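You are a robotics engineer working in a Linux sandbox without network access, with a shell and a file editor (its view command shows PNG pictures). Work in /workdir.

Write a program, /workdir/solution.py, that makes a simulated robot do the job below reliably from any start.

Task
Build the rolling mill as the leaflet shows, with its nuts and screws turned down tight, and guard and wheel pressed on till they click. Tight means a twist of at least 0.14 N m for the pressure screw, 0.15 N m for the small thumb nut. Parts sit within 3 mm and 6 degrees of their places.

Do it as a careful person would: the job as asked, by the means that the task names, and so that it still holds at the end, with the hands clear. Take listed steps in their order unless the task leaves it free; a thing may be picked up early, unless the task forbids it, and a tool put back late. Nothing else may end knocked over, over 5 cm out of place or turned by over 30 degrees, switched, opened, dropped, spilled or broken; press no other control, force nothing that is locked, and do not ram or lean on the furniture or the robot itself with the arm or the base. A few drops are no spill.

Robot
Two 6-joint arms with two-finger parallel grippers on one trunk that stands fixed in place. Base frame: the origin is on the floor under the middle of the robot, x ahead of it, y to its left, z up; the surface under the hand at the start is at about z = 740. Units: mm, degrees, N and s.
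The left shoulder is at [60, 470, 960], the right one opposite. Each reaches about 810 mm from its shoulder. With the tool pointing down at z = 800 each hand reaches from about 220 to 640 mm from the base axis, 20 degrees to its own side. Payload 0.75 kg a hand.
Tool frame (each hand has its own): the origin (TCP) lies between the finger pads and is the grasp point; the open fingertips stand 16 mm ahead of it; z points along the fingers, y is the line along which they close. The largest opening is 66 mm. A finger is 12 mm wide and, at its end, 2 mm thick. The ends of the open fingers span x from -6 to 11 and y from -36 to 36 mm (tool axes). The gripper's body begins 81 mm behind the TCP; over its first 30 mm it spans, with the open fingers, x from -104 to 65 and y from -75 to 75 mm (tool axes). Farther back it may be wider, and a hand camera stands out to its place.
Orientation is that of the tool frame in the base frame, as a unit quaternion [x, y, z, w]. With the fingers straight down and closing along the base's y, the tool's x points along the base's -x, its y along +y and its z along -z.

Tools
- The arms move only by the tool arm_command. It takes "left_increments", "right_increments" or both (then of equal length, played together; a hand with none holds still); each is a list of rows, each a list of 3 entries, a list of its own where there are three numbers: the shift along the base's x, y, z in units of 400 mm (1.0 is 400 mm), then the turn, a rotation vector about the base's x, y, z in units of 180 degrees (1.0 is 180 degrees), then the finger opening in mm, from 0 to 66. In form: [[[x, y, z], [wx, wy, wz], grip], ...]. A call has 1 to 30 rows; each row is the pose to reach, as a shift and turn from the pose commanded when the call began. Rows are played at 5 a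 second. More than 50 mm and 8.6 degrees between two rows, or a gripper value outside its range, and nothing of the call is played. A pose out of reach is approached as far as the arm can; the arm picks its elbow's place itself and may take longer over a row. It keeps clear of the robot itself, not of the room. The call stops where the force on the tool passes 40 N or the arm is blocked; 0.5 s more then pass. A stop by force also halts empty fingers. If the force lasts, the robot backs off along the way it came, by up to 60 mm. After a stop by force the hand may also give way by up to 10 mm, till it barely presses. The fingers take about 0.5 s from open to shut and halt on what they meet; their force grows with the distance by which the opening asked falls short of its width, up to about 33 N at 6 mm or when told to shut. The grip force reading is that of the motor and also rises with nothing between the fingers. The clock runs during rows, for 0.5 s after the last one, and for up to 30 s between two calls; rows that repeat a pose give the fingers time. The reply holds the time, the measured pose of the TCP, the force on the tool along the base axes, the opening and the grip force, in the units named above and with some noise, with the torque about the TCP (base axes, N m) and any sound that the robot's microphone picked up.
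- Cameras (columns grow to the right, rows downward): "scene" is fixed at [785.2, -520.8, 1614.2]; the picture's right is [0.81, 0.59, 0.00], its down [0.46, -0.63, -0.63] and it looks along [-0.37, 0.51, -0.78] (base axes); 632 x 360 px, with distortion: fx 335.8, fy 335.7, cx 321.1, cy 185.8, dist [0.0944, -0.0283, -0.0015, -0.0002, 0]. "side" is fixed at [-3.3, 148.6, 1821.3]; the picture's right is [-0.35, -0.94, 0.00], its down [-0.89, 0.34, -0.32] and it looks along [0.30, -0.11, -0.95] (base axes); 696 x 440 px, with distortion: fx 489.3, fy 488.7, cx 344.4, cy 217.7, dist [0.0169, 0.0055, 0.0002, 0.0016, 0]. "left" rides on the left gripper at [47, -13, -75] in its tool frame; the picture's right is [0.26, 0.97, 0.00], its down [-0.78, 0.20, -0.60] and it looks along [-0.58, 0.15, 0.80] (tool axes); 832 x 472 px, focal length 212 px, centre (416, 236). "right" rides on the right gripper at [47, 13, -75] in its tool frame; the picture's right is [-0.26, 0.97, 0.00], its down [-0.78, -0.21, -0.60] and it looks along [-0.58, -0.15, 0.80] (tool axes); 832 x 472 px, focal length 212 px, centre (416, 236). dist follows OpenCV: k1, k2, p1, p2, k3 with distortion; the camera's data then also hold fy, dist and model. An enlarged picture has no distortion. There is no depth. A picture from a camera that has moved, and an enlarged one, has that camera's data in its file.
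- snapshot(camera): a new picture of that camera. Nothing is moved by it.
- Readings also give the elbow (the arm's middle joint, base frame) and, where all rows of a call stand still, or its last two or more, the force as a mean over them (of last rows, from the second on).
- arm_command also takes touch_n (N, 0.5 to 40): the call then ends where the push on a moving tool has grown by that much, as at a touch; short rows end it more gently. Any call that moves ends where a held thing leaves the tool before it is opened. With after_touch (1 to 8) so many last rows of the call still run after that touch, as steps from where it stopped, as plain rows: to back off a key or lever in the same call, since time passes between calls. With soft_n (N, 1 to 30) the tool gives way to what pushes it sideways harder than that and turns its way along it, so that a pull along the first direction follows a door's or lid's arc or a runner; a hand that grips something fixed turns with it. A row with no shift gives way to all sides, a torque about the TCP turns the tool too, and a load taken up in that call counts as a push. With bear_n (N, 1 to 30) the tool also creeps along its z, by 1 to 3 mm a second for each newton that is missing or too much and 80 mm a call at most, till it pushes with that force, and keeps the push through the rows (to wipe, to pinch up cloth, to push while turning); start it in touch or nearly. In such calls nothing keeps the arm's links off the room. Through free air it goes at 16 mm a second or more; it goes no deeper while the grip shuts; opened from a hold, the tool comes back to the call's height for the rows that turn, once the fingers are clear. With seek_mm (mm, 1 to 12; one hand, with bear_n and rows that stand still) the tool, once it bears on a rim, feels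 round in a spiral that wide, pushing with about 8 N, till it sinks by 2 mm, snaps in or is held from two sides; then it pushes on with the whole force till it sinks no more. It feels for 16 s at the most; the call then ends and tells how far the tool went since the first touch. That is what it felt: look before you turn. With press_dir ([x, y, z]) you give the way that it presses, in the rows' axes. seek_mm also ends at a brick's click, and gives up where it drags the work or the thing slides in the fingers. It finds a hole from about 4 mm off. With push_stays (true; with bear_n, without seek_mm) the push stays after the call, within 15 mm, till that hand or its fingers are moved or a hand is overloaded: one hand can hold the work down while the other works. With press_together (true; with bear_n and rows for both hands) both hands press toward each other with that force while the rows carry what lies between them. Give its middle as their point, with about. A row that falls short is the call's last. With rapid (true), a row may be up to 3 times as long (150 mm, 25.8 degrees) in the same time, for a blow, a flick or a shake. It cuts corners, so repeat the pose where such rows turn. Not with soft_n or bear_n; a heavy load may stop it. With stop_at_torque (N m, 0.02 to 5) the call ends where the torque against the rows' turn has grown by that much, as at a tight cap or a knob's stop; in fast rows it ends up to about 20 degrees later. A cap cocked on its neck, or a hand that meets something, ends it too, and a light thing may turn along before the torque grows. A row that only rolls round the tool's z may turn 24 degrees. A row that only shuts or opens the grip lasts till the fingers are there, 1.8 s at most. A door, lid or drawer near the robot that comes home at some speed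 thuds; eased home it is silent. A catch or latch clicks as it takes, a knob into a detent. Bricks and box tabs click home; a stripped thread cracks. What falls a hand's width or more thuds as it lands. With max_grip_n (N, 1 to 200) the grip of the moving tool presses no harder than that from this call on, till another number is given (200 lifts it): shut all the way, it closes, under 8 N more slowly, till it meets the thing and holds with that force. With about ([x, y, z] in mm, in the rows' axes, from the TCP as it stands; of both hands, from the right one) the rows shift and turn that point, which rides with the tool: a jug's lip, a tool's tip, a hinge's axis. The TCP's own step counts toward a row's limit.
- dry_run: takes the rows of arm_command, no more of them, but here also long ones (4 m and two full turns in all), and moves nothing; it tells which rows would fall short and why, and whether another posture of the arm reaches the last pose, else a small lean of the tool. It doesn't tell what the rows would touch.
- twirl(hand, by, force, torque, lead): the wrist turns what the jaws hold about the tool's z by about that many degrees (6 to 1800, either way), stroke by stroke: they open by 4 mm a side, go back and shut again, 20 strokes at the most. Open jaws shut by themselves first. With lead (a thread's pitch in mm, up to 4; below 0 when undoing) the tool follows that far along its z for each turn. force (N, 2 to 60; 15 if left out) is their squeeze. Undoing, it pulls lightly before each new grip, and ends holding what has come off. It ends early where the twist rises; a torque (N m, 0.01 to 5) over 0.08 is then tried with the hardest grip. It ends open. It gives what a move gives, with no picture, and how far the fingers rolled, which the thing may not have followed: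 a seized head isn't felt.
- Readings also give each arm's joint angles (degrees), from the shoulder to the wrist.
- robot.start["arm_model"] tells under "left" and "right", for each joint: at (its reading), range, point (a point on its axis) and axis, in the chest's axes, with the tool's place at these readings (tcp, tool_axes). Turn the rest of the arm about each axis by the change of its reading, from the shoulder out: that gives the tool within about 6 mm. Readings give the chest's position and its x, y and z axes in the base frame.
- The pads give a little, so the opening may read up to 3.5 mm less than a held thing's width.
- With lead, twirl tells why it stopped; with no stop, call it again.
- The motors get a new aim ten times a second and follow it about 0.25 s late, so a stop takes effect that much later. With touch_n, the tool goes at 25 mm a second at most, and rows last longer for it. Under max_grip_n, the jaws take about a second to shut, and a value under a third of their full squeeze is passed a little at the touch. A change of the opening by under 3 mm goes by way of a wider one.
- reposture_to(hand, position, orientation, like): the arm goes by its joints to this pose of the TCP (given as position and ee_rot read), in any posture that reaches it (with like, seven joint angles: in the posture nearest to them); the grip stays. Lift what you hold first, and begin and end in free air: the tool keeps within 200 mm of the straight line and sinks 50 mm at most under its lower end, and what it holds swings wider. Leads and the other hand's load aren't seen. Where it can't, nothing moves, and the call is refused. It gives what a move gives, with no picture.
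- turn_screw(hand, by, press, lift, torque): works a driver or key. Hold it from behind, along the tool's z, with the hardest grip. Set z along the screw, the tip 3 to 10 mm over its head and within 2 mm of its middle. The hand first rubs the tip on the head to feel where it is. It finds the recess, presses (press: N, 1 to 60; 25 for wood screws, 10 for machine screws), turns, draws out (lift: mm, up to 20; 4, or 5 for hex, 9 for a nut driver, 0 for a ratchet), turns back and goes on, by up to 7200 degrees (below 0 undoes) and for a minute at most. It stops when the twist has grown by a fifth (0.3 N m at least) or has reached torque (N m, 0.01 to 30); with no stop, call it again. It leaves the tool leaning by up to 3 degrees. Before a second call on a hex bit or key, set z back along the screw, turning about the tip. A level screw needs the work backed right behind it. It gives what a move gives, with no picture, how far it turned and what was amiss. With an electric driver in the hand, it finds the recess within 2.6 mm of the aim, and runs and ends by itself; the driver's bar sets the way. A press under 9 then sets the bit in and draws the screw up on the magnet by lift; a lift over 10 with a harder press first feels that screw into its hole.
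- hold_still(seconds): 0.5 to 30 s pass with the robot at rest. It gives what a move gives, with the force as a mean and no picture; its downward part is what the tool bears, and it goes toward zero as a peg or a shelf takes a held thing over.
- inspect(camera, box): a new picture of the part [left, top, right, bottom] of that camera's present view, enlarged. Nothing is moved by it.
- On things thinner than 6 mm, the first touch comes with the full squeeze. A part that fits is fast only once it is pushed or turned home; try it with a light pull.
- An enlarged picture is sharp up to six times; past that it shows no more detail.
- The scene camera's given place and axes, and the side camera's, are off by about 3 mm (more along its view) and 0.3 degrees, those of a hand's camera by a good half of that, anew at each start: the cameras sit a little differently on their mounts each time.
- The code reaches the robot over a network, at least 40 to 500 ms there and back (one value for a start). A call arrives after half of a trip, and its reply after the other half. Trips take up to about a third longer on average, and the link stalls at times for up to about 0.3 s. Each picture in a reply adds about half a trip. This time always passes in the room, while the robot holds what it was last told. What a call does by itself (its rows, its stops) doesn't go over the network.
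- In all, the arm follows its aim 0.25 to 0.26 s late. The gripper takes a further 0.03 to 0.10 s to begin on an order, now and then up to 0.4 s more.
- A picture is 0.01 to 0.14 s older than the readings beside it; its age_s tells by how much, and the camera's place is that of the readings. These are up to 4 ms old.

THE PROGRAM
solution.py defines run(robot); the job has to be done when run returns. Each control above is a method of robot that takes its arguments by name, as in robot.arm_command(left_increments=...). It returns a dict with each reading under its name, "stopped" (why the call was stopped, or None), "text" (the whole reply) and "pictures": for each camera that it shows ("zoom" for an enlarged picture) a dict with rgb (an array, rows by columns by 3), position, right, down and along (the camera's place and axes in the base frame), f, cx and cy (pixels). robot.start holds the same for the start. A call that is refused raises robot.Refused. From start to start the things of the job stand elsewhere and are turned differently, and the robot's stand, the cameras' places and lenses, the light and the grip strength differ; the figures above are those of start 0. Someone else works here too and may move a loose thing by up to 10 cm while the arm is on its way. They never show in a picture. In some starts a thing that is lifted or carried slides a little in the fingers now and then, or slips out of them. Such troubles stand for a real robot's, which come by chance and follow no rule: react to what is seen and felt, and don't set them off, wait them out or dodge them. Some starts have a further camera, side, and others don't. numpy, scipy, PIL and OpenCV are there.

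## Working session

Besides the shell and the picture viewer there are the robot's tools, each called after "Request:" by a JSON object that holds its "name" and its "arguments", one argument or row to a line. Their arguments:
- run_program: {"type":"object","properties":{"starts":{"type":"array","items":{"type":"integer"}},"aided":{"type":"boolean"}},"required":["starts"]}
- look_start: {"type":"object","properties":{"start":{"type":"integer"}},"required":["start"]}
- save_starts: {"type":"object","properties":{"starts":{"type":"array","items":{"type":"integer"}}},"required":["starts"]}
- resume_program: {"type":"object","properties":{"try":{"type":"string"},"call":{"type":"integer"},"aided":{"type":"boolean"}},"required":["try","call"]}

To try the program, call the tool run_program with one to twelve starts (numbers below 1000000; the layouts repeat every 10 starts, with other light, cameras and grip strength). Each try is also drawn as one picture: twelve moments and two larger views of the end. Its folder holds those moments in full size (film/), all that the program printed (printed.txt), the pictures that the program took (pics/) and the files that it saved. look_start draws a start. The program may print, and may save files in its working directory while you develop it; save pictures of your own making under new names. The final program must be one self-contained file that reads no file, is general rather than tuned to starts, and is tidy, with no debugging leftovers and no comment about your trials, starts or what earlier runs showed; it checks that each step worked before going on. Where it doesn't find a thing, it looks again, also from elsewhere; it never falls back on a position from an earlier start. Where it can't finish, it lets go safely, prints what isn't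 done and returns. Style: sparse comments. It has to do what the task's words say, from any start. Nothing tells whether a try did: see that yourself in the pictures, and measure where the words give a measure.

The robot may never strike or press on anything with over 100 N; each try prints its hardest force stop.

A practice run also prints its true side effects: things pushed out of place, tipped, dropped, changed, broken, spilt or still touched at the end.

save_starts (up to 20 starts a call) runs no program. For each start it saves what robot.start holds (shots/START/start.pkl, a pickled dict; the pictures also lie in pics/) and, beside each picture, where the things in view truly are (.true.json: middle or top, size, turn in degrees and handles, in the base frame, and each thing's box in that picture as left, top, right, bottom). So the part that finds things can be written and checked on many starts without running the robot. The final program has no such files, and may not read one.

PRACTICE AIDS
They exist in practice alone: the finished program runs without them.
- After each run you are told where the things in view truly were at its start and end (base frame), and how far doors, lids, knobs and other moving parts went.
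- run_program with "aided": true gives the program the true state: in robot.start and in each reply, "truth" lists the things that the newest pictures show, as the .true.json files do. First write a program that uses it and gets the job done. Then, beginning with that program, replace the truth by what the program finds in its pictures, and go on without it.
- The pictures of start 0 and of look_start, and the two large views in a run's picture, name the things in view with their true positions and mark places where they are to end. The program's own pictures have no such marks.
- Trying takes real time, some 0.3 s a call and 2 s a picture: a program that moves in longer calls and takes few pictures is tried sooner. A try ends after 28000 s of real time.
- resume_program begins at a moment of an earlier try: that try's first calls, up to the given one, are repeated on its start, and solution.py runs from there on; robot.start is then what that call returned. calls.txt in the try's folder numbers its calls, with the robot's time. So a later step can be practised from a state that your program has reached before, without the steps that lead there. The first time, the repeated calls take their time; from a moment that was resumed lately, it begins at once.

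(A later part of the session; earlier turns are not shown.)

```bash
cd /workdir; cat src/20_vision.py src/25_finding.py
```

```text
# ---------------------------------------------------------------- pictures

class View:
    """One picture of a hand camera, or a scaled part of it."""

    def __init__(self, picture, arm):
        self.rgb, self.f = picture['rgb'], picture['f']
        self.centre = np.array([picture['cx'], picture['cy']]) - 0.5
        self.arm, self.fingers = arm, finger_shape(round(arm.gap))
        self.joints = arm.ik(camera_pose(picture) @ inv(arm.given_mount))
        self.tool, self.pose = arm.true_poses(self.joints)
        self.levels = {}

    def local(self, points):
        return (points - self.pose[:3, 3]) @ self.pose[:3, :3]

    def project(self, points):
        local = self.local(points)
        return self.centre + self.f * local[..., :2] / np.maximum(local[..., 2:], 5)

    def scale(self, point):
        """Pixels per mm at that point."""
        return self.f / max(self.local(point)[2], 5)

    def ground(self, pixels, z):
        flat = (np.asarray(pixels, float) - self.centre) / self.f
        rays = flat @ self.pose[:3, :2].T + self.pose[:3, 2]
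        return self.pose[:3, 3] + rays * (z - self.pose[2, 3]) / np.minimum(rays[..., 2:], -1e-3)

    def within(self, pixels, border=3):
        return ((pixels > border) & (pixels < np.array(self.rgb.shape[1::-1]) - border - 1)).all(-1)

    def sees(self, points, others=()):
        seen = self.within(self.project(points)) & (self.local(points)[:, 2] > 25)
        eye = self.pose[:3, 3]
        rays = unit(points - eye)
        for shape, T in [(self.fingers, self.tool), *others]:
            middle = apply(T, shape.centre) - eye
            near = seen & (norm(np.cross(rays, middle), axis=-1) < shape.radius)
            if near.any():
                seen[near] = ~shape.hides(apply(inv(T), points[near]), apply(inv(T), eye))
        return seen

    def edges(self, shape, T, others=()):
        """Visible edge points, their pixels and normals, and the share of edges not hidden."""
        points, along = shape.outline(apply(inv(T), self.pose[:3, 3]))
        points, along = apply(T, points), along @ T[:3, :3].T
        seen = self.sees(points, others)
        points, along = points[seen], along[seen]
        pixels = self.project(points)
        normals = unit(self.project(points + 0.1 * along) - pixels)[:, ::-1] * (1, -1)
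        return points, pixels, normals, seen.mean() if len(seen) else 0.0

    def silhouette(self, *things):
        canvas = np.zeros(self.rgb.shape[:2], 'u1')
        for shape, T in things:
            pixels = np.round(np.clip(self.project(apply(T, shape.corners)), -1e4, 1e4) * 8).astype('i4')
            for solid in np.split(pixels, np.cumsum([len(s) for s in shape.solids[:-1]])):
                cv2.fillConvexPoly(canvas, cv2.convexHull(solid), 1, shift=3)
        return canvas

    def uncovered(self, things=(), margin=0):
        """Where neither the fingers nor those things are in the picture."""
        return grown(self.silhouette((self.fingers, self.tool), *things), margin) == 0

    def aimed(self, point, scale, size):
        """A small view from the same place straight at the point, and a warp of pictures into it."""
        view = copy.copy(self)
        local = self.local(point)
        view.pose, view.f = self.pose @ swing(Z, local), scale * norm(local)
        view.centre, view.rgb = np.full(2, size // 2), np.zeros((size, size, 3), 'u1')
        rays = np.dstack([*(np.mgrid[:size, :size][::-1] - size // 2), np.full((size, size), view.f)])
        source = self.project(apply(view.pose, rays)).astype('f4')
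        blur = 0.3 + 0.4 * self.scale(point) / scale
        return view, lambda image: cv2.remap(cv2.GaussianBlur(image.astype('f4'), (0, 0), blur),
                                             source, None, cv2.INTER_LINEAR)

    def level(self, k):
        """The picture halved k times, and the contrast that its grain alone gives."""
        if k not in self.levels:
            if k:
                image = cv2.pyrDown(self.level(k - 1)[0])
            else:
                image = cv2.GaussianBlur(16 * np.sqrt(self.rgb.astype('f4') + 5), (0, 0), 0.8)
            grain = np.median(norm(image[::3, 2::3] - image[::3, :-2:3], axis=2))
            self.levels[k] = image, 1.5 * grain + 3
        return self.levels[k]

    def steps(self, pixels, normals, reach):
        """Offsets and weights of the strongest contrasts within reach along each normal."""
        k = int(np.clip(np.ceil(np.log2(reach / 10)), 0, 4))
        image, grain = self.level(k)
        count = max(3, int(np.ceil(reach / 2 ** k)))
        line = pixels[:, None] / 2 ** k + np.arange(-count - 2, count + 3)[:, None] * normals[:, None]
        profile = 0
        for aside in (-1.5, 0, 1.5):
            grid = (line + aside * (normals[:, None, ::-1] * (1, -1))).astype('f4')
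            profile = profile + cv2.remap(image, grid, None, cv2.INTER_LINEAR,
                                          borderMode=cv2.BORDER_REPLICATE) / 3
        contrast = norm(profile[:, 2:] - profile[:, :-2], axis=2)
        a, b, c = contrast[:, :-2], contrast[:, 1:-1], contrast[:, 2:]
        peaks = np.where((b > a) & (b >= c), b, 0)
        best = np.argsort(-peaks, 1)[:, :3]
        a, b, c, peaks = (np.take_along_axis(v, best, 1) for v in (a, b, c, peaks))
        offsets = best - count + np.clip(0.5 * (a - c) / (a - 2 * b + c - 1e-6), -0.5, 0.5)
        return offsets * 2 ** k, peaks ** 2 / (peaks ** 2 + grain ** 2)


def camera_pose(picture):
    T = shift(picture['position'])
    axes = np.transpose([picture['right'], picture['down'], picture['along']])
    T[:3, :3] = Rotation.from_matrix(axes).as_matrix()
    return T


ON_TABLE = np.diag([4, 4, 0, 0, 0, 0.1])


class Fit:
    """A pose drawn to the edges in some views; the prior is a weight matrix on the step from it."""

    def __init__(self, shape, start, views, reach=3.0, others=(), prior=None):
        self.pose, self.score, self.seen, self.evidence = start, 0.0, 0.0, 0.0
        self.weight = np.zeros((6, 6))
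        prior = np.zeros((6, 6)) if prior is None else prior
        damping = np.diag([(shape.radius / 57) ** 2] * 3 + [1] * 3) * 0.02
        for reach in [*np.geomspace(max(reach, 1.0), 1.0, 2 + int(np.log2(max(reach, 1)))), 0.8]:
            rows = [self.measure(shape, view, reach, others) for view in views]
            rows = [row for row in rows if row]
            if not rows:
                self.score = 0.0
                return
            slopes, offsets, strength, finest, seen = (np.concatenate(v) for v in zip(*rows))
            step, home = np.zeros(6), step_between(self.pose, start, shape.centre)
            for width in np.geomspace(reach / 2, reach / 5, 6):
                width = np.maximum(width, finest)[:, None]
                errors = (offsets - (slopes @ step)[:, None]) / width
                weights = strength * np.exp(-errors ** 2 / 2)
                weights /= (weights.sum(1, keepdims=True) + 0.2) * 12 * width ** 2
                self.weight = slopes.T @ (slopes * weights.sum(1, keepdims=True))
                step = np.linalg.solve(self.weight + prior + damping,
                                       slopes.T @ (weights * offsets).sum(1) + prior @ home)
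            self.pose = nudged(self.pose, step, shape.centre)
        support = (strength * np.exp(-errors ** 2 / 6)).max(1)
        self.score, self.seen, self.evidence = support.mean(), seen.mean(), (support - 0.4).sum() * shape.spacing

    def measure(self, shape, view, reach, others):
        points, pixels, normals, seen = view.edges(shape, self.pose, others)
        if len(points) < 15:
            return None
        middle = apply(self.pose, shape.centre)
        scale, local = view.scale(middle), view.local(points)
        offsets, strength = view.steps(pixels, normals, reach * scale)
        depth = local[:, 2:]
        push = np.c_[normals, -(normals * local[:, :2] / depth).sum(1)] @ view.pose[:3, :3].T
        slopes = np.c_[np.radians(np.cross(points - middle, push)), push]
        return slopes, offsets * depth / view.f, strength, np.full(len(points), 0.7 / scale), [seen]


def search(shape, view, mask, blob, attitudes, others=(), keep=3, floor=TABLE):
    """Fits of a shape to a blob of a mask, from those attitudes that cover and match it best."""
    seed = view.ground(np.argwhere(blob).mean(0)[::-1], floor + shape.centre[2])
    small, warp = view.aimed(seed, 28 / shape.radius, 130)
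    votes = warp(view.uncovered(others) * (2.0 * mask - 1))
    slants, nudges = slant_maps(warp(view.level(0)[0])), np.mgrid[-3:4, -3:4].reshape(2, -1).T

    def slid(T, pixels):
        middle = apply(T, shape.centre)
        return shift(small.ground(small.project(middle) + pixels, middle[2]) - middle) @ T

    def cover(T):
        stamp = small.silhouette((shape, T))
        x, y, w, h = cv2.boundingRect(stamp)
        if not w * h:
            return 0.0, T
        covers = cv2.matchTemplate(votes, stamp[y:y + h, x:x + w].astype('f4'), cv2.TM_CCORR)
        _, best, _, at = cv2.minMaxLoc(covers)
        return best, slid(T, np.subtract(at, (x, y)))

    def match(covered, T):
        _, pixels, normals, _ = small.edges(shape, T, others)
        if len(pixels) < 15:
            return 0.0, T
        at = np.clip(np.round(pixels).astype(int) + nudges[:, None], 0, 129)
        slant = np.round(np.arctan2(normals[:, 1], normals[:, 0]) * 8 / np.pi).astype(int) % 8
        matches = slants[slant, at[..., 1], at[..., 0]].mean(1)
        return matches.max() * covered, slid(T, nudges[matches.argmax()])

    def ranked(entries):
        return [T for _, T in sorted(entries, key=lambda entry: -entry[0])]

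    poses = [resting(shape, attitude, seed, floor) for attitude in attitudes]
    poses = ranked(cover(slid(T, small.centre - small.project(apply(T, shape.centre)))) for T in poses)
    poses = ranked(match(*cover(T)) for T in poses[:14 * keep])
    return [Fit(shape, T, [view], shape.radius / 9, others) for T in poses[:keep]]


def resting(shape, attitude, spot, floor=TABLE):
    about = attitude @ shift(-shape.centre)
    return shift(spot[0], spot[1], floor - apply(about, shape.corners)[:, 2].min()) @ about


def slant_maps(image):
    """For eight edge slants, how much each pixel lies on such an edge."""
    gx, gy = cv2.Sobel(image, -1, 1, 0) / 4, cv2.Sobel(image, -1, 0, 1) / 4
    maps = []
    for a in np.arange(8) * np.pi / 8:
        across = norm(gx * np.cos(a) + gy * np.sin(a), axis=2)
        contrast = np.maximum(across - norm(gy * np.cos(a) - gx * np.sin(a), axis=2), 0)
        maps.append(cv2.GaussianBlur((contrast / (contrast + 12)).astype('f4'), (0, 0), 0.7))
    return np.array(maps)


def blobs(mask, least):
    count, labels, stats, _ = cv2.connectedComponentsWithStats(mask.astype('u1'))
    order = sorted(range(1, count), key=lambda k: -stats[k, cv2.CC_STAT_AREA])
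    return [labels == k for k in order if stats[k, cv2.CC_STAT_AREA] >= least]



# Log red over green and log green over blue, taken from the table's.
HUES = {'table': [(0, 0), (-0.03, 0.02)],
        'wood': [(0.3, 0.18), (0.34, 0.26), (0.39, 0.38), (0.45, 0.5), (0.2, 0.12), (0.22, 0.04)],
        'copper': [(0.47, 0.32), (0.56, 0.38), (0.66, 0.5), (0.8, 0.72)],
        'brass': [(0.11, 0.3), (0.22, 0.45), (0.33, 0.62), (0.45, 0.85), (0.4, 1.3)],
        'red': [(0.6, 0.08), (0.8, 0.15), (1.2, 0.3)],
        'grey': [(0.08, -0.15), (0.12, -0.09)],
        'blue': [(-0.08, -0.3), (-0.25, -0.6)]}


def hue_table():
    cells = np.dstack(np.mgrid[-128:128, -128:128]) / 80
    return np.argmin([norm(cells[:, :, None] - hues, axis=3).min(2) for hues in HUES.values()], 0)


HUE_TABLE = hue_table()


def hues(view, blur):
    red, green, blue = np.moveaxis(np.log(cv2.GaussianBlur(view.rgb.astype('f4'), (0, 0), blur) + 6), -1, 0)
    return np.dstack([red - green, green - blue])


def colours(view):
    """A mask for each of the colours of HUES."""
    cells = (hues(view, 0.7 + view.f / 1500) - view.arm.table_hue) * 80 + 128.5
    labels = HUE_TABLE[tuple(np.moveaxis(np.clip(cells, 0, 255).astype(int), -1, 0))]
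    masks = {name: (labels == k).astype('u1') for k, name in enumerate(HUES)}
    light = cv2.GaussianBlur(view.rgb[..., 1], (0, 0), 1)
    usual = np.median(np.append(light[labels < 2], 100))
    masks['dark'] = masks['grey'] & (light < 0.85 * usual)
    return masks


def grown(mask, pixels):
    """Dilated by so many pixels, or eroded for a number below 0."""
    disc = cv2.getStructuringElement(cv2.MORPH_ELLIPSE, (2 * int(abs(pixels) + 0.5) + 1,) * 2)
    return (cv2.dilate if pixels > 0 else cv2.erode)(mask.astype('u1'), disc)


# ---------------------------------------------------------------- telling parts apart

class Part:
    """pose is in the base frame while the part lies loose; seat, on the frame, once it is fitted.

    lead is the evidence that it lies this way round rather than as its lookalike.
    """

    def __init__(self, kind, pose, quality, view, lead=0.0):
        self.kind, self.pose, self.quality, self.lead = kind, pose, quality, lead
        self.seat, self.examined, self.way_out = None, False, 40 * Z
        ray = self.middle - view.pose[:3, 3]
        self.spread = (0.014 * norm(ray)) ** 2 * np.eye(3) + 0.04 ** 2 * np.outer(ray, ray)
        self.view = view  # DEV

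    @property
    def thing(self):
        return self.kind.shape, self.pose

    @property
    def middle(self):
        return apply(self.pose, self.kind.shape.centre)

    def correct(self, offset, spread):
        gain = self.spread @ np.linalg.inv(self.spread + spread)
        self.pose, self.spread = shift(gain @ offset) @ self.pose, self.spread - gain @ self.spread

    def ground(self):
        """Draws the estimate along its line of sight to about the table's height."""
        if self.kind not in (LONG, SHORT):
            lowest = apply(self.pose, self.kind.shape.corners)[:, 2].min()
            self.correct(Z * (TABLE + 6 - lowest), np.diag([1e6, 1e6, 36]))

    def belief(self, pose):
        """What speaks for that pose being the right way round, or against it."""
        if self.kind not in LOOKALIKES:
            return 0.0
        axis = LOOKALIKES[self.kind][1]
        along = self.pose[:3, axis] @ pose[:3, axis]
        return min(self.lead, 60) * np.sign(along) * (abs(along) > 0.7)

    def same_as(self, other):
        gap = other.middle - self.middle
        spread = self.spread + other.spread + (self.kind.shape.radius / 8) ** 2 * np.eye(3)
        return self.kind.colour == other.kind.colour and gap @ np.linalg.solve(spread, gap) < 11


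def righted(kind, fit, view, others, belief=0.0):
    """The fit or that of its lookalike, whichever has more to show for itself, and by how much."""
    if kind not in LOOKALIKES:
        return fit, np.inf
    rival = Fit(kind.shape, fit.pose @ LOOKALIKES[kind][0], [view], 2, others)
    lead = fit.evidence - rival.evidence + belief
    log('   righted', kind.name, fit.evidence - rival.evidence, belief)  # DEV
    return fit if lead >= 0 else rival, abs(lead)


def likeness(kind, fit, view, mask, others, in_sight=0.85):
    """0 to 1: the edges match, the colour fills the outline, and it stops there."""
    if not fit.score or apply(fit.pose, kind.shape.corners)[:, 2].min() < TABLE - 14:
        return 0.0
    scale = view.scale(apply(fit.pose, kind.shape.centre))
    body = view.silhouette((kind.shape, fit.pose))
    free = view.uncovered(others)
    inside = (body > 0) & free
    around = (grown(body, 3.5 * scale) > grown(body, scale)) & free
    if not inside.any() or not around.any():
        return 0.0
    fit.info = (fit.score, mask[inside].mean(), mask[around].mean(), fit.seen)  # DEV
    return fit.score * np.sqrt(mask[inside].mean()) * (1 - mask[around].mean()) * min(fit.seen / in_sight, 1)


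def blob_area(view, blob):
    return blob.sum() / view.scale(view.ground(np.argwhere(blob).mean(0)[::-1], TABLE + 15)) ** 2


def part_sized(view, blob, masks):
    if not 90 < blob_area(view, blob) < 14000 or not grown(blob, -1).any():
        return False
    return (masks['table'] | masks['wood'])[grown(blob, 4) > grown(blob, 1)].mean() > 0.25


def recognise(view, mask, blob, kinds, others):
    """The kind, fit and likeness that account best for a blob: lying flat or, failing that, leaning."""
    kinds = [kind for kind in kinds if blob_area(view, blob) > 0.25 * kind.shape.radius ** 2]
    found = []
    for leaning in (False, True):
        for kind in kinds:
            for fit in search(kind.shape, view, mask, blob, kind.attitudes(leaning), others, 3, TABLE + 5):
                share = view.silhouette((kind.shape, fit.pose))[blob].mean()
                found.append((likeness(kind, fit, view, mask, others), share ** 0.3, kind, fit))
        quality, _, kind, fit = max(found, key=lambda f: f[0] * f[1], default=(0, 0, None, None))
        if not 0.25 < quality < 0.58:
            break
    log('  rec', leaning, [(f[2].name[:6], round(float(f[0]), 2)) for f in sorted(found, key=lambda f: -f[0] * f[1])[:5]], np.array(getattr(fit, 'info', 0)))  # DEV
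    return (kind, fit, quality) if quality > 0.4 else None


def roller_kind(view, pose):
    """The two rollers differ only by the long one's end; None where that is out of sight."""
    points = apply(pose, grid((66, 84), 1, 1, 2))
    if view.sees(points).mean() < 0.6:
        return None
    columns, rows = np.round(view.project(points[view.sees(points)])).astype(int).T
    return LONG if colours(view)['grey'][rows, columns].mean() > 0.5 else SHORT


def carried_over(mask, view, zoom):
    """A mask of a whole view, as it lies in an enlarged part of it."""
    factor = zoom.f / view.f
    warp = np.c_[factor * np.eye(2), zoom.centre - factor * view.centre]
    return cv2.warpAffine(mask.astype('u1'), warp, zoom.rgb.shape[1::-1]) > 0
```

```bash
cd /workdir; cat src/30_arm.py src/35_terrain.py
```

```text
# ---------------------------------------------------------------- arms

UPPER, FORE, HAND = np.hypot(60, 300), 300.0, 200.0
CRANK = np.degrees(np.arctan2(60, 300))
LOWEST = np.array([-100, -60, 18, -160, 8, -173])
HIGHEST = np.array([110, 69.5, 160, 160, 125, 173])
OPEN, SPIN = 66, 165
# The robot's own platform lies behind this x and under this z; these points of a hand must keep out of it,
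# and within SIDEWAYS of the middle.
PLATFORM, SIDEWAYS = (205, 843), 670
HULL = np.concatenate([grid((-7, 11), 36, (16, 16), 99), grid(37, 57, (-50, -50), 120),
                       grid((-102, 38), 13, (-97, -97), 70), grid(20, 63, (-80, -80), 130),
                       grid(28, 28, (-200, -140), 99)])


def stiction(q):
    """How far a soft joint's command must lie ahead of it before it moves."""
    return np.array([0.13, 0.85 + 0.47 * np.sin(np.radians(q[1] + CRANK)), 0.44, 0.12, 0.23, 0.17])


def sag(q):
    return np.array([0, 0.9 + 0.9 * np.sin(np.radians(q[1] + CRANK)), 0.35, 0, 0, 0])


def lead(q, slack):
    return slack * stiction(q) - sag(q)


def send(moves, rest=0, **options):
    """Plays the commands of one arm or of both together; False if they are cut short."""
    count = max(map(len, moves.values())) + rest
    for chunk in np.array_split(np.arange(count), -(-count // 21)):
        rows = {arm.name + '_increments': arm.rows(np.take(aims, chunk, 0, mode='clip')) for arm, aims in moves.items()}
        reply = next(iter(moves)).robot.arm_command(**rows, **options)
        for arm in moves:
            arm.read(reply)
            trace(arm, 'play', len(chunk))  # DEV
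        if reply['stopped']:
            for arm in moves:
                arm.halted()
        if reply['stopped'] or 'out of reach' in reply['text']:
            for arm in moves:
                arm.adrift = True
            return False
    return True


class Arm:
    """Joint vectors are as read; poses are true ones, with the joints' offsets taken in."""

    def __init__(self, robot, name):
        self.robot, self.name = robot, name
        self.sign = 1 if name == 'right' else -1
        self.shoulder = np.array([60, -470 * self.sign, 960.0])
        self.errors, self.clicked, self.adrift = np.zeros(12), False, False
        self.read(robot.start)
        self.given_mount = inv(self.fk(self.q)) @ camera_pose(robot.start['pictures'][name])
        self.grip, self.table_hue = OPEN, None
        self.bound_for, self.mishaps = self.pose, []
        self.slack, self.trim = np.zeros(6), np.zeros(6)
        self.want, self.aim = self.q, self.q - (0, 0.45, 0.18, 0, 0.07, 0)

    def fk(self, q):
        q = np.moveaxis(np.asarray(q), -1, 0)
        s = self.sign
        return (shift(self.shoulder) @ turn(Z, s * q[0]) @ turn(Y, q[1]) @ shift(60, 0, 300)
                @ turn(Y, q[2]) @ shift(0, 0, FORE) @ turn(Z, s * q[3]) @ turn(Y, q[4])
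                @ turn(Z, s * q[5]) @ shift(0, 0, HAND))

    def wrist(self, T):
        return T[..., :3, 3] - HAND * T[..., :3, 2] - self.shoulder

    def ik(self, T):
        x, y, z = np.moveaxis(self.wrist(T), -1, 0)
        d = np.sqrt(x * x + y * y + z * z)
        bearing, lean = np.degrees([np.arctan2(y, x), np.arctan2(np.hypot(x, y), z)])
        upper, fore = (lean + s * np.degrees(np.arccos(np.clip((a * a + d * d - b * b) / (2 * a * d), -1, 1)))
                       for s, a, b in ((-1, UPPER, FORE), (1, FORE, UPPER)))
        M = turn(Y, -fore) @ turn(Z, -bearing) @ T
        roll, bend, spin = np.degrees([np.arctan2(M[..., 1, 2], M[..., 0, 2]),
                                       np.arccos(np.clip(M[..., 2, 2], -1, 1)),
                                       np.arctan2(M[..., 2, 1], -M[..., 2, 0])])
        s = self.sign
        return np.stack([s * bearing, upper - CRANK, fore - upper + CRANK, s * roll, bend, s * spin], -1)

    def joints(self, T):
        return self.ik(T) - self.errors[:6]

    def strain(self, T, reserve=4):
        """What a pose costs: rising toward a stretched arm, infinite without that reserve in each joint."""
        stretch = np.maximum(norm(self.wrist(T), axis=-1) - 555, 0)
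        near = stretch < 44 - 1.5 * reserve
        q, cost = self.joints(T[near]), np.full(near.shape, np.inf)
        bent = (np.maximum(35 - q[:, 4], 0) / 15) ** 2 + (q[:, 3] / 90) ** 2 + (q[:, 5] / 150) ** 4
        able = ((q > LOWEST + reserve) & (q < HIGHEST - reserve)).all(1)
        (x, y, z), hemmed = T[near][:, :3, 3].T, np.zeros(len(q))
        tight = able & ((x < 400) & (z < 900) | (abs(y) > 420))
        hull = apply(self.fk(q[tight]), HULL)
        out = abs(hull[..., 1]).max(1, initial=0) - SIDEWAYS
        able[tight] = ~(hull[..., ::2] < PLATFORM).all(2).any(1) & (out < 0)
        hemmed[tight] = (np.maximum(out + 70, 0) / 30) ** 2
        cost[near] = np.where(able, (stretch[near] / 22) ** 2 + bent + hemmed, np.inf)
        return cost

    def true_poses(self, q, errors=None):
        """The tool's pose and the camera's."""
        errors = self.errors if errors is None else errors
        tool = self.fk(q + errors[:6])
        return tool, tool @ nudged(self.given_mount, errors[6:])

    @property
    def pose(self):
        return self.fk(self.q + self.errors[:6])

    @property
    def camera(self):
        return self.true_poses(self.q)[1]

    @property
    def goal(self):
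        return self.fk(self.want + self.errors[:6])

    def read(self, reply):
        T = shift(reply[self.name + '_position'])
        T[:3, :3] = Rotation.from_quat(reply[self.name + '_ee_rot']).as_matrix()
        self.q, self.gap = self.ik(T), reply[self.name + '_finger_gap']
        self.force, self.torque = np.array([reply[self.name + '_ft_force'], reply[self.name + '_torque']])
        self.reply = reply
        for sound in re.findall(r'\b(snap|click|pop)', ' '.join(re.findall('heard:.*', reply['text']))):
            self.clicked = sound != 'pop'

    def aims(self, path, degrees=8.2):
        """The commands for some joint vectors: each joint is led by its stiction the way that it moves."""
        aims = [self.aim]
        for q in path:
            self.slack = np.clip(self.slack + (q - self.want) / 0.12, -1, 1)
            self.want = np.array(q)
            aim = np.clip(self.want + self.trim + lead(q, self.slack), LOWEST, HIGHEST)
            step = step_between(self.fk(aims[-1]), self.fk(aim))
            count = int(max(norm(step[:3]) / degrees, norm(step[3:]) / 47)) + 1
            aims += list(np.linspace(aims[-1], aim, count + 1)[1:])
        return aims[1:]

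    def rows(self, aims):
        steps = step_between(self.fk(self.aim), self.fk(aims))
        self.aim = aims[-1]
        return [[(s[3:] / 400).tolist(), (s[:3] / 180).tolist(), float(self.grip)] for s in steps]

    def halted(self):
        """After a stop, the robot's command is the pose that it reads."""
        self.aim, self.want, self.trim = self.q, self.q, np.zeros(6)
        self.slack = np.clip(sag(self.q) / stiction(self.q), -1, 1)

    def play(self, path, rest=0, **options):
        return send({self: self.aims(path)}, rest, **options)

    def settle(self):
        """In free air: after a move was cut short, or with the arm well off its goal, its command is set anew."""
        miss = step_between(self.goal, self.pose)
        if self.adrift or norm(miss[:3]) > 3 or norm(miss[3:]) > 12:
            self.adrift = False
            self.aim = np.clip(self.want + lead(self.want, self.slack), LOWEST, HIGHEST)
            T = self.fk(self.aim)
            try:
                self.read(self.robot.reposture_to(
                    hand=self.name, position=T[:3, 3].tolist(), like=list(self.reply[self.name + '_joint angles']),
                    orientation=Rotation.from_matrix(T[:3, :3]).as_quat().tolist()))
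            except self.robot.Refused as refusal:
                raise Trouble(f'the {self.name} arm cannot go there: {refusal}') from None
            log('  settle', miss, step_between(self.goal, self.pose), self.reply['clock'])  # DEV

    def slopes(self, pivot):
        """How the pose, about a point of the tool, changes with each joint."""
        return step_between(self.pose, self.fk(self.q + self.errors[:6] + np.eye(6) * 0.1), pivot).T * 10

    def straight(self, A, B, pace=20.0):
        step = step_between(A, B)
        return self.joints(blend(A, B, int(max(norm(step[:3]) / 6, norm(step[3:]) / pace)) + 1))

    def line(self, T, pace=20.0, rest=0, **options):
        return self.play(self.straight(self.goal, T, pace), rest, **options)

    def sweep(self, A, B):
        """Joint vectors from A to B, with a soft start and end."""
        path = np.linspace(self.joints(A), self.joints(B), 41)
        steps = step_between(self.fk(path[:-1]), self.fk(path[1:]))
        rows = np.maximum(norm(steps[:, :3], axis=1) / 7.2, norm(steps[:, 3:], axis=1) / 38)
        rows = np.r_[0, np.cumsum(rows)]
        speeds = np.minimum(0.35 + 0.35 * np.arange(int(rows[-1]) + 3), 1)
        at = np.cumsum(np.minimum(speeds, speeds[::-1]))
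        return np.transpose([np.interp(at / at[-1] * rows[-1], rows, q) for q in path.T])

    def raised(self, T, z):
        """T lifted to z, and drawn toward the shoulder as far as the reach demands."""
        T = shift(0, 0, max(z - T[2, 3], 0)) @ T
        wrist = self.wrist(T)
        room = np.sqrt(max(max(585, min(norm(wrist), 590)) ** 2 - wrist[2] ** 2, 0))
        return shift(*unit(wrist[:2]) * min(room - norm(wrist[:2]), 0), 0) @ T

    def steer(self, way, pivot):
        """Trims, in free air, for what the soft joints fall short by; sideways with the light wrist."""
        slopes, across = self.slopes(pivot)[3:], np.eye(3) - np.outer(way, way)
        short = self.want - self.q
        change = short * (0.35, 0.35, 0.35, 0, 0, 0.7)
        sideways = across @ slopes[:, 3:5]
        change[3:5] = 0.7 * np.linalg.solve(sideways.T @ sideways + np.eye(2), sideways.T @ slopes @ (short - change))
        self.trim = self.trim + change

    def creep(self, T, way, pivot=PAD, stride=5.0, within=1.2):
        """Goes to T in short strides, steering before each; False where it is held up."""
        poses = blend(self.goal, T, int(norm(step_between(self.goal, T)[3:]) / stride) + 1)
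        for k, pose in enumerate(poses, 1):
            for _ in range(4):
                self.steer(way, pivot)
                if not self.play([self.joints(pose)], rest=1):
                    return False
                miss = step_between(self.pose, self.goal, pivot)[3:]
                log('    creep', step_between(self.goal, self.pose, pivot), self.force)  # DEV
                if miss @ way < 4 if k < len(poses) else miss @ way < 2.5 and norm(np.cross(miss, way)) < within:
                    break
            if miss @ way > 4:
                return False
        return True

    def home_in(self, pivot):
        """In free air: brings a tool that has drifted back onto its goal."""
        for attempt in range(4):
            miss = step_between(self.pose, self.goal, pivot)[3:]
            if norm(miss[:2]) < 2 and abs(miss[2]) < 2:
                break
            log('    home', miss)  # DEV
            short = (self.want - self.q)[:3]
            self.slack[:3] = np.sign(short) * (abs(short) > 0.12)
            if attempt:
                self.steer(Z, pivot)
            self.play([self.want], rest=1)

    def aside(self, offsets, pivot):
        """The bends of the wrist that shift a point of the tool by those offsets, as far as they can."""
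        bends = np.zeros((len(offsets), 6))
        slopes = self.slopes(pivot)[3:, 3:5]
        bends[:, 3:5] = offsets @ slopes @ np.linalg.inv(slopes.T @ slopes + 0.3 * np.eye(2))
        return bends

    def wiggle(self, way, pivot):
        """Circles a point of the tool across way, wider and wider, and comes back to the middle."""
        across = unit(np.cross(way, self.goal[:3, 1] + self.goal[:3, 0] / 2))
        offsets = apply(turn(way, np.arange(15) * 60), across) * np.r_[np.linspace(1, 3, 14), 0][:, None]
        self.play(self.want + self.aside(offsets, pivot), rest=1)

    def press(self, way, reach):
        """Bears on, harder step by step, till something clicks."""
        for _ in range(0, reach, 2):
            if self.clicked or not self.line(shift(2 * way) @ self.goal, 2.1, rest=1):
                break
            log('    press', step_between(self.goal, self.pose), self.force, self.gap)  # DEV
        return self.clicked

    def relax(self):
        """Takes the strain off the joints where they stand."""
        self.want, self.slack, self.trim = self.q, np.zeros(6), np.zeros(6)
        self.play([self.q], rest=1)

    def roll(self, spin, T, pivot, pace=24.0, **options):
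        """Turns the last joint to that angle, clockwise from behind, with the pivot kept where T has it."""
        path = np.tile(self.joints(T), (int(abs(self.sign * spin - self.want[5]) / pace) + 1, 1))
        path[:, 5] = np.linspace(self.want[5], self.sign * spin, len(path) + 1)[1:]
        path += self.aside(apply(T, pivot) - apply(self.fk(path + self.errors[:6]), pivot), (0, 0, pivot[2]))
        self.want, self.slack = np.r_[path[0, :3], self.want[3:]], self.slack * (0, 0, 0, 1, 1, 1)
        return send({self: self.aims(path, 25.2)}, rapid=True, **options)

    def jaws(self, opening):
        self.grip = float(np.clip(opening, 0, OPEN))
        send({self: [self.aim]})

    def snapshot(self):
        return View(self.robot.snapshot(camera=self.name)['pictures'][self.name], self)

    def zoom(self, pixels):
        """An enlarged picture of what the given pixels of the whole view span."""
        low, high = np.clip(pixels.min(0), 0, (832, 472)), np.clip(pixels.max(0), 0, (832, 472))
        size = np.array([832, 472]) * np.clip(((high - low) / (832, 472)).max(), 1 / 6, 0.9)
        corner = np.clip((low + high - size) / 2, 0, (832, 472) - size)
        box = [int(v) for v in (*corner, *(corner + size))]
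        return View(self.robot.inspect(camera=self.name, box=box)['pictures']['zoom'], self)

    def pixels(self, points):
        local = apply(inv(self.camera), points)
        return np.array([416, 236]) + 212 * local[:, :2] / np.maximum(local[:, 2:], 5)

    def sees(self, points):
        tool, camera = self.true_poses(self.q)
        hidden = finger_shape(round(self.gap)).hides(apply(inv(tool), points), apply(inv(tool), camera[:3, 3]))
        return ~hidden & (abs(self.pixels(points) - (416, 236)) < (410, 230)).all(1)

    def close_up(self, shape, T, margin=4.0):
        corners = apply(T, shape.corners)
        pixels = self.pixels(corners)
        slack = margin * 212 / norm(corners.mean(0) - self.camera[:3, 3]) + 2
        return self.zoom(np.r_[pixels - slack, pixels + slack])

    def viewpoints(self, point, distance):
        """Tool poses that have the point in the open part of the camera's view."""
        attitudes = (turn(Z, np.arange(0, 360, 20))[:, None, None] @ turn(Y, [1, 12, 24, 36, 48])[:, None]
                     @ DOWN @ turn(Z, np.arange(0, 360, 30))).reshape(-1, 4, 4)
        return shift(point) @ attitudes @ shift(-self.given_mount[:3, 3] - distance * unit((-0.08, 0, 1)))



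# ---------------------------------------------------------------- room to move

CORNER, EXTENT = np.array([100, -800]), np.array([852, 1600])
CELL = 4
CELLS = np.dstack(np.mgrid[:EXTENT[0]:CELL, :EXTENT[1]:CELL]) + CORNER + CELL / 2


def footprint(canvas, points, value, cell=1):
    cells = np.round(((points[:, :2] - CORNER) / cell)[:, ::-1] * 8).astype('i4')
    cv2.fillConvexPoly(canvas, cv2.convexHull(cells), float(value), shift=3)


def sample(chart, points):
    """What a chart of the table, of any fineness, holds under the points."""
    cells = (points[..., :2] - CORNER + 0.5) * (len(chart) / EXTENT[0])
    cells = np.clip(cells, 0, np.array(chart.shape) - 1).astype('i4')
    return chart[cells[..., 0], cells[..., 1]]


class Terrain:
    """The height of whatever stands on the table, a cell to the mm."""

    def __init__(self, backdrop, things):
        heights = np.full(EXTENT, TABLE, 'f4')
        heights[:PLATFORM[0] - CORNER[0] - 12] = PLATFORM[1] - 12
        for shape, T in things:
            for solid, faces in zip(shape.solids, np.split(shape.faces @ inv(T), shape.starts[1:])):
                solid, roof = apply(T, solid), faces[faces[:, 2] > 0.05]
                low = np.clip(solid[:, :2].min(0) - CORNER, 0, EXTENT - 1).astype(int)
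                high = np.clip(solid[:, :2].max(0) - CORNER + 2, 1, EXTENT).astype(int)
                patch, covered = heights[low[0]:high[0], low[1]:high[1]], np.zeros(high - low, 'u1')
                footprint(covered, solid[:, :2] - low, 1)
                cells = np.nonzero(covered)
                tops = -((np.transpose(cells) + low + CORNER) @ roof[:, :2].T + roof[:, 3]) / roof[:, 2]
                patch[cells] = np.maximum(patch[cells], np.clip(tops.min(1), solid[:, 2].mean(), solid[:, 2].max()))
        self.maps = {0: np.maximum(heights, backdrop.repeat(CELL, 0).repeat(CELL, 1))}

    def height(self, points, margin):
        if margin not in self.maps:
            disc = cv2.getStructuringElement(cv2.MORPH_ELLIPSE if margin < 8 else cv2.MORPH_RECT,
                                             (2 * margin + 1,) * 2)
            self.maps[margin] = cv2.dilate(self.maps[0], disc)
        return sample(self.maps[margin], points)

    def room(self, poses, points, margin):
        """How far the points, carried by each pose, stay above all that is within margin of them."""
        points = apply(poses.astype('f4'), points.astype('f4'))
        return (points[..., 2] - self.height(points, margin)).min(-1)


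def charted(views, masks, z):
    """For each cell of the table, the share of the views of it in which it lies in the mask."""
    points = np.dstack([CELLS, np.full(CELLS.shape[:2], z)])
    votes, weights = np.zeros((2, *CELLS.shape[:2]))
    for view, mask in zip(views, masks):
        pixels = view.project(points).astype('f4')
        mask, seen = (cv2.remap(m.astype('u1'), pixels, None, cv2.INTER_NEAREST)
                      for m in (mask, view.uncovered(margin=4)))
        weight = seen * (300 / norm(points - view.pose[:3, 3], axis=2)) ** 4
        votes, weights = votes + weight * mask, weights + weight
    return votes / (weights + 0.01)
```

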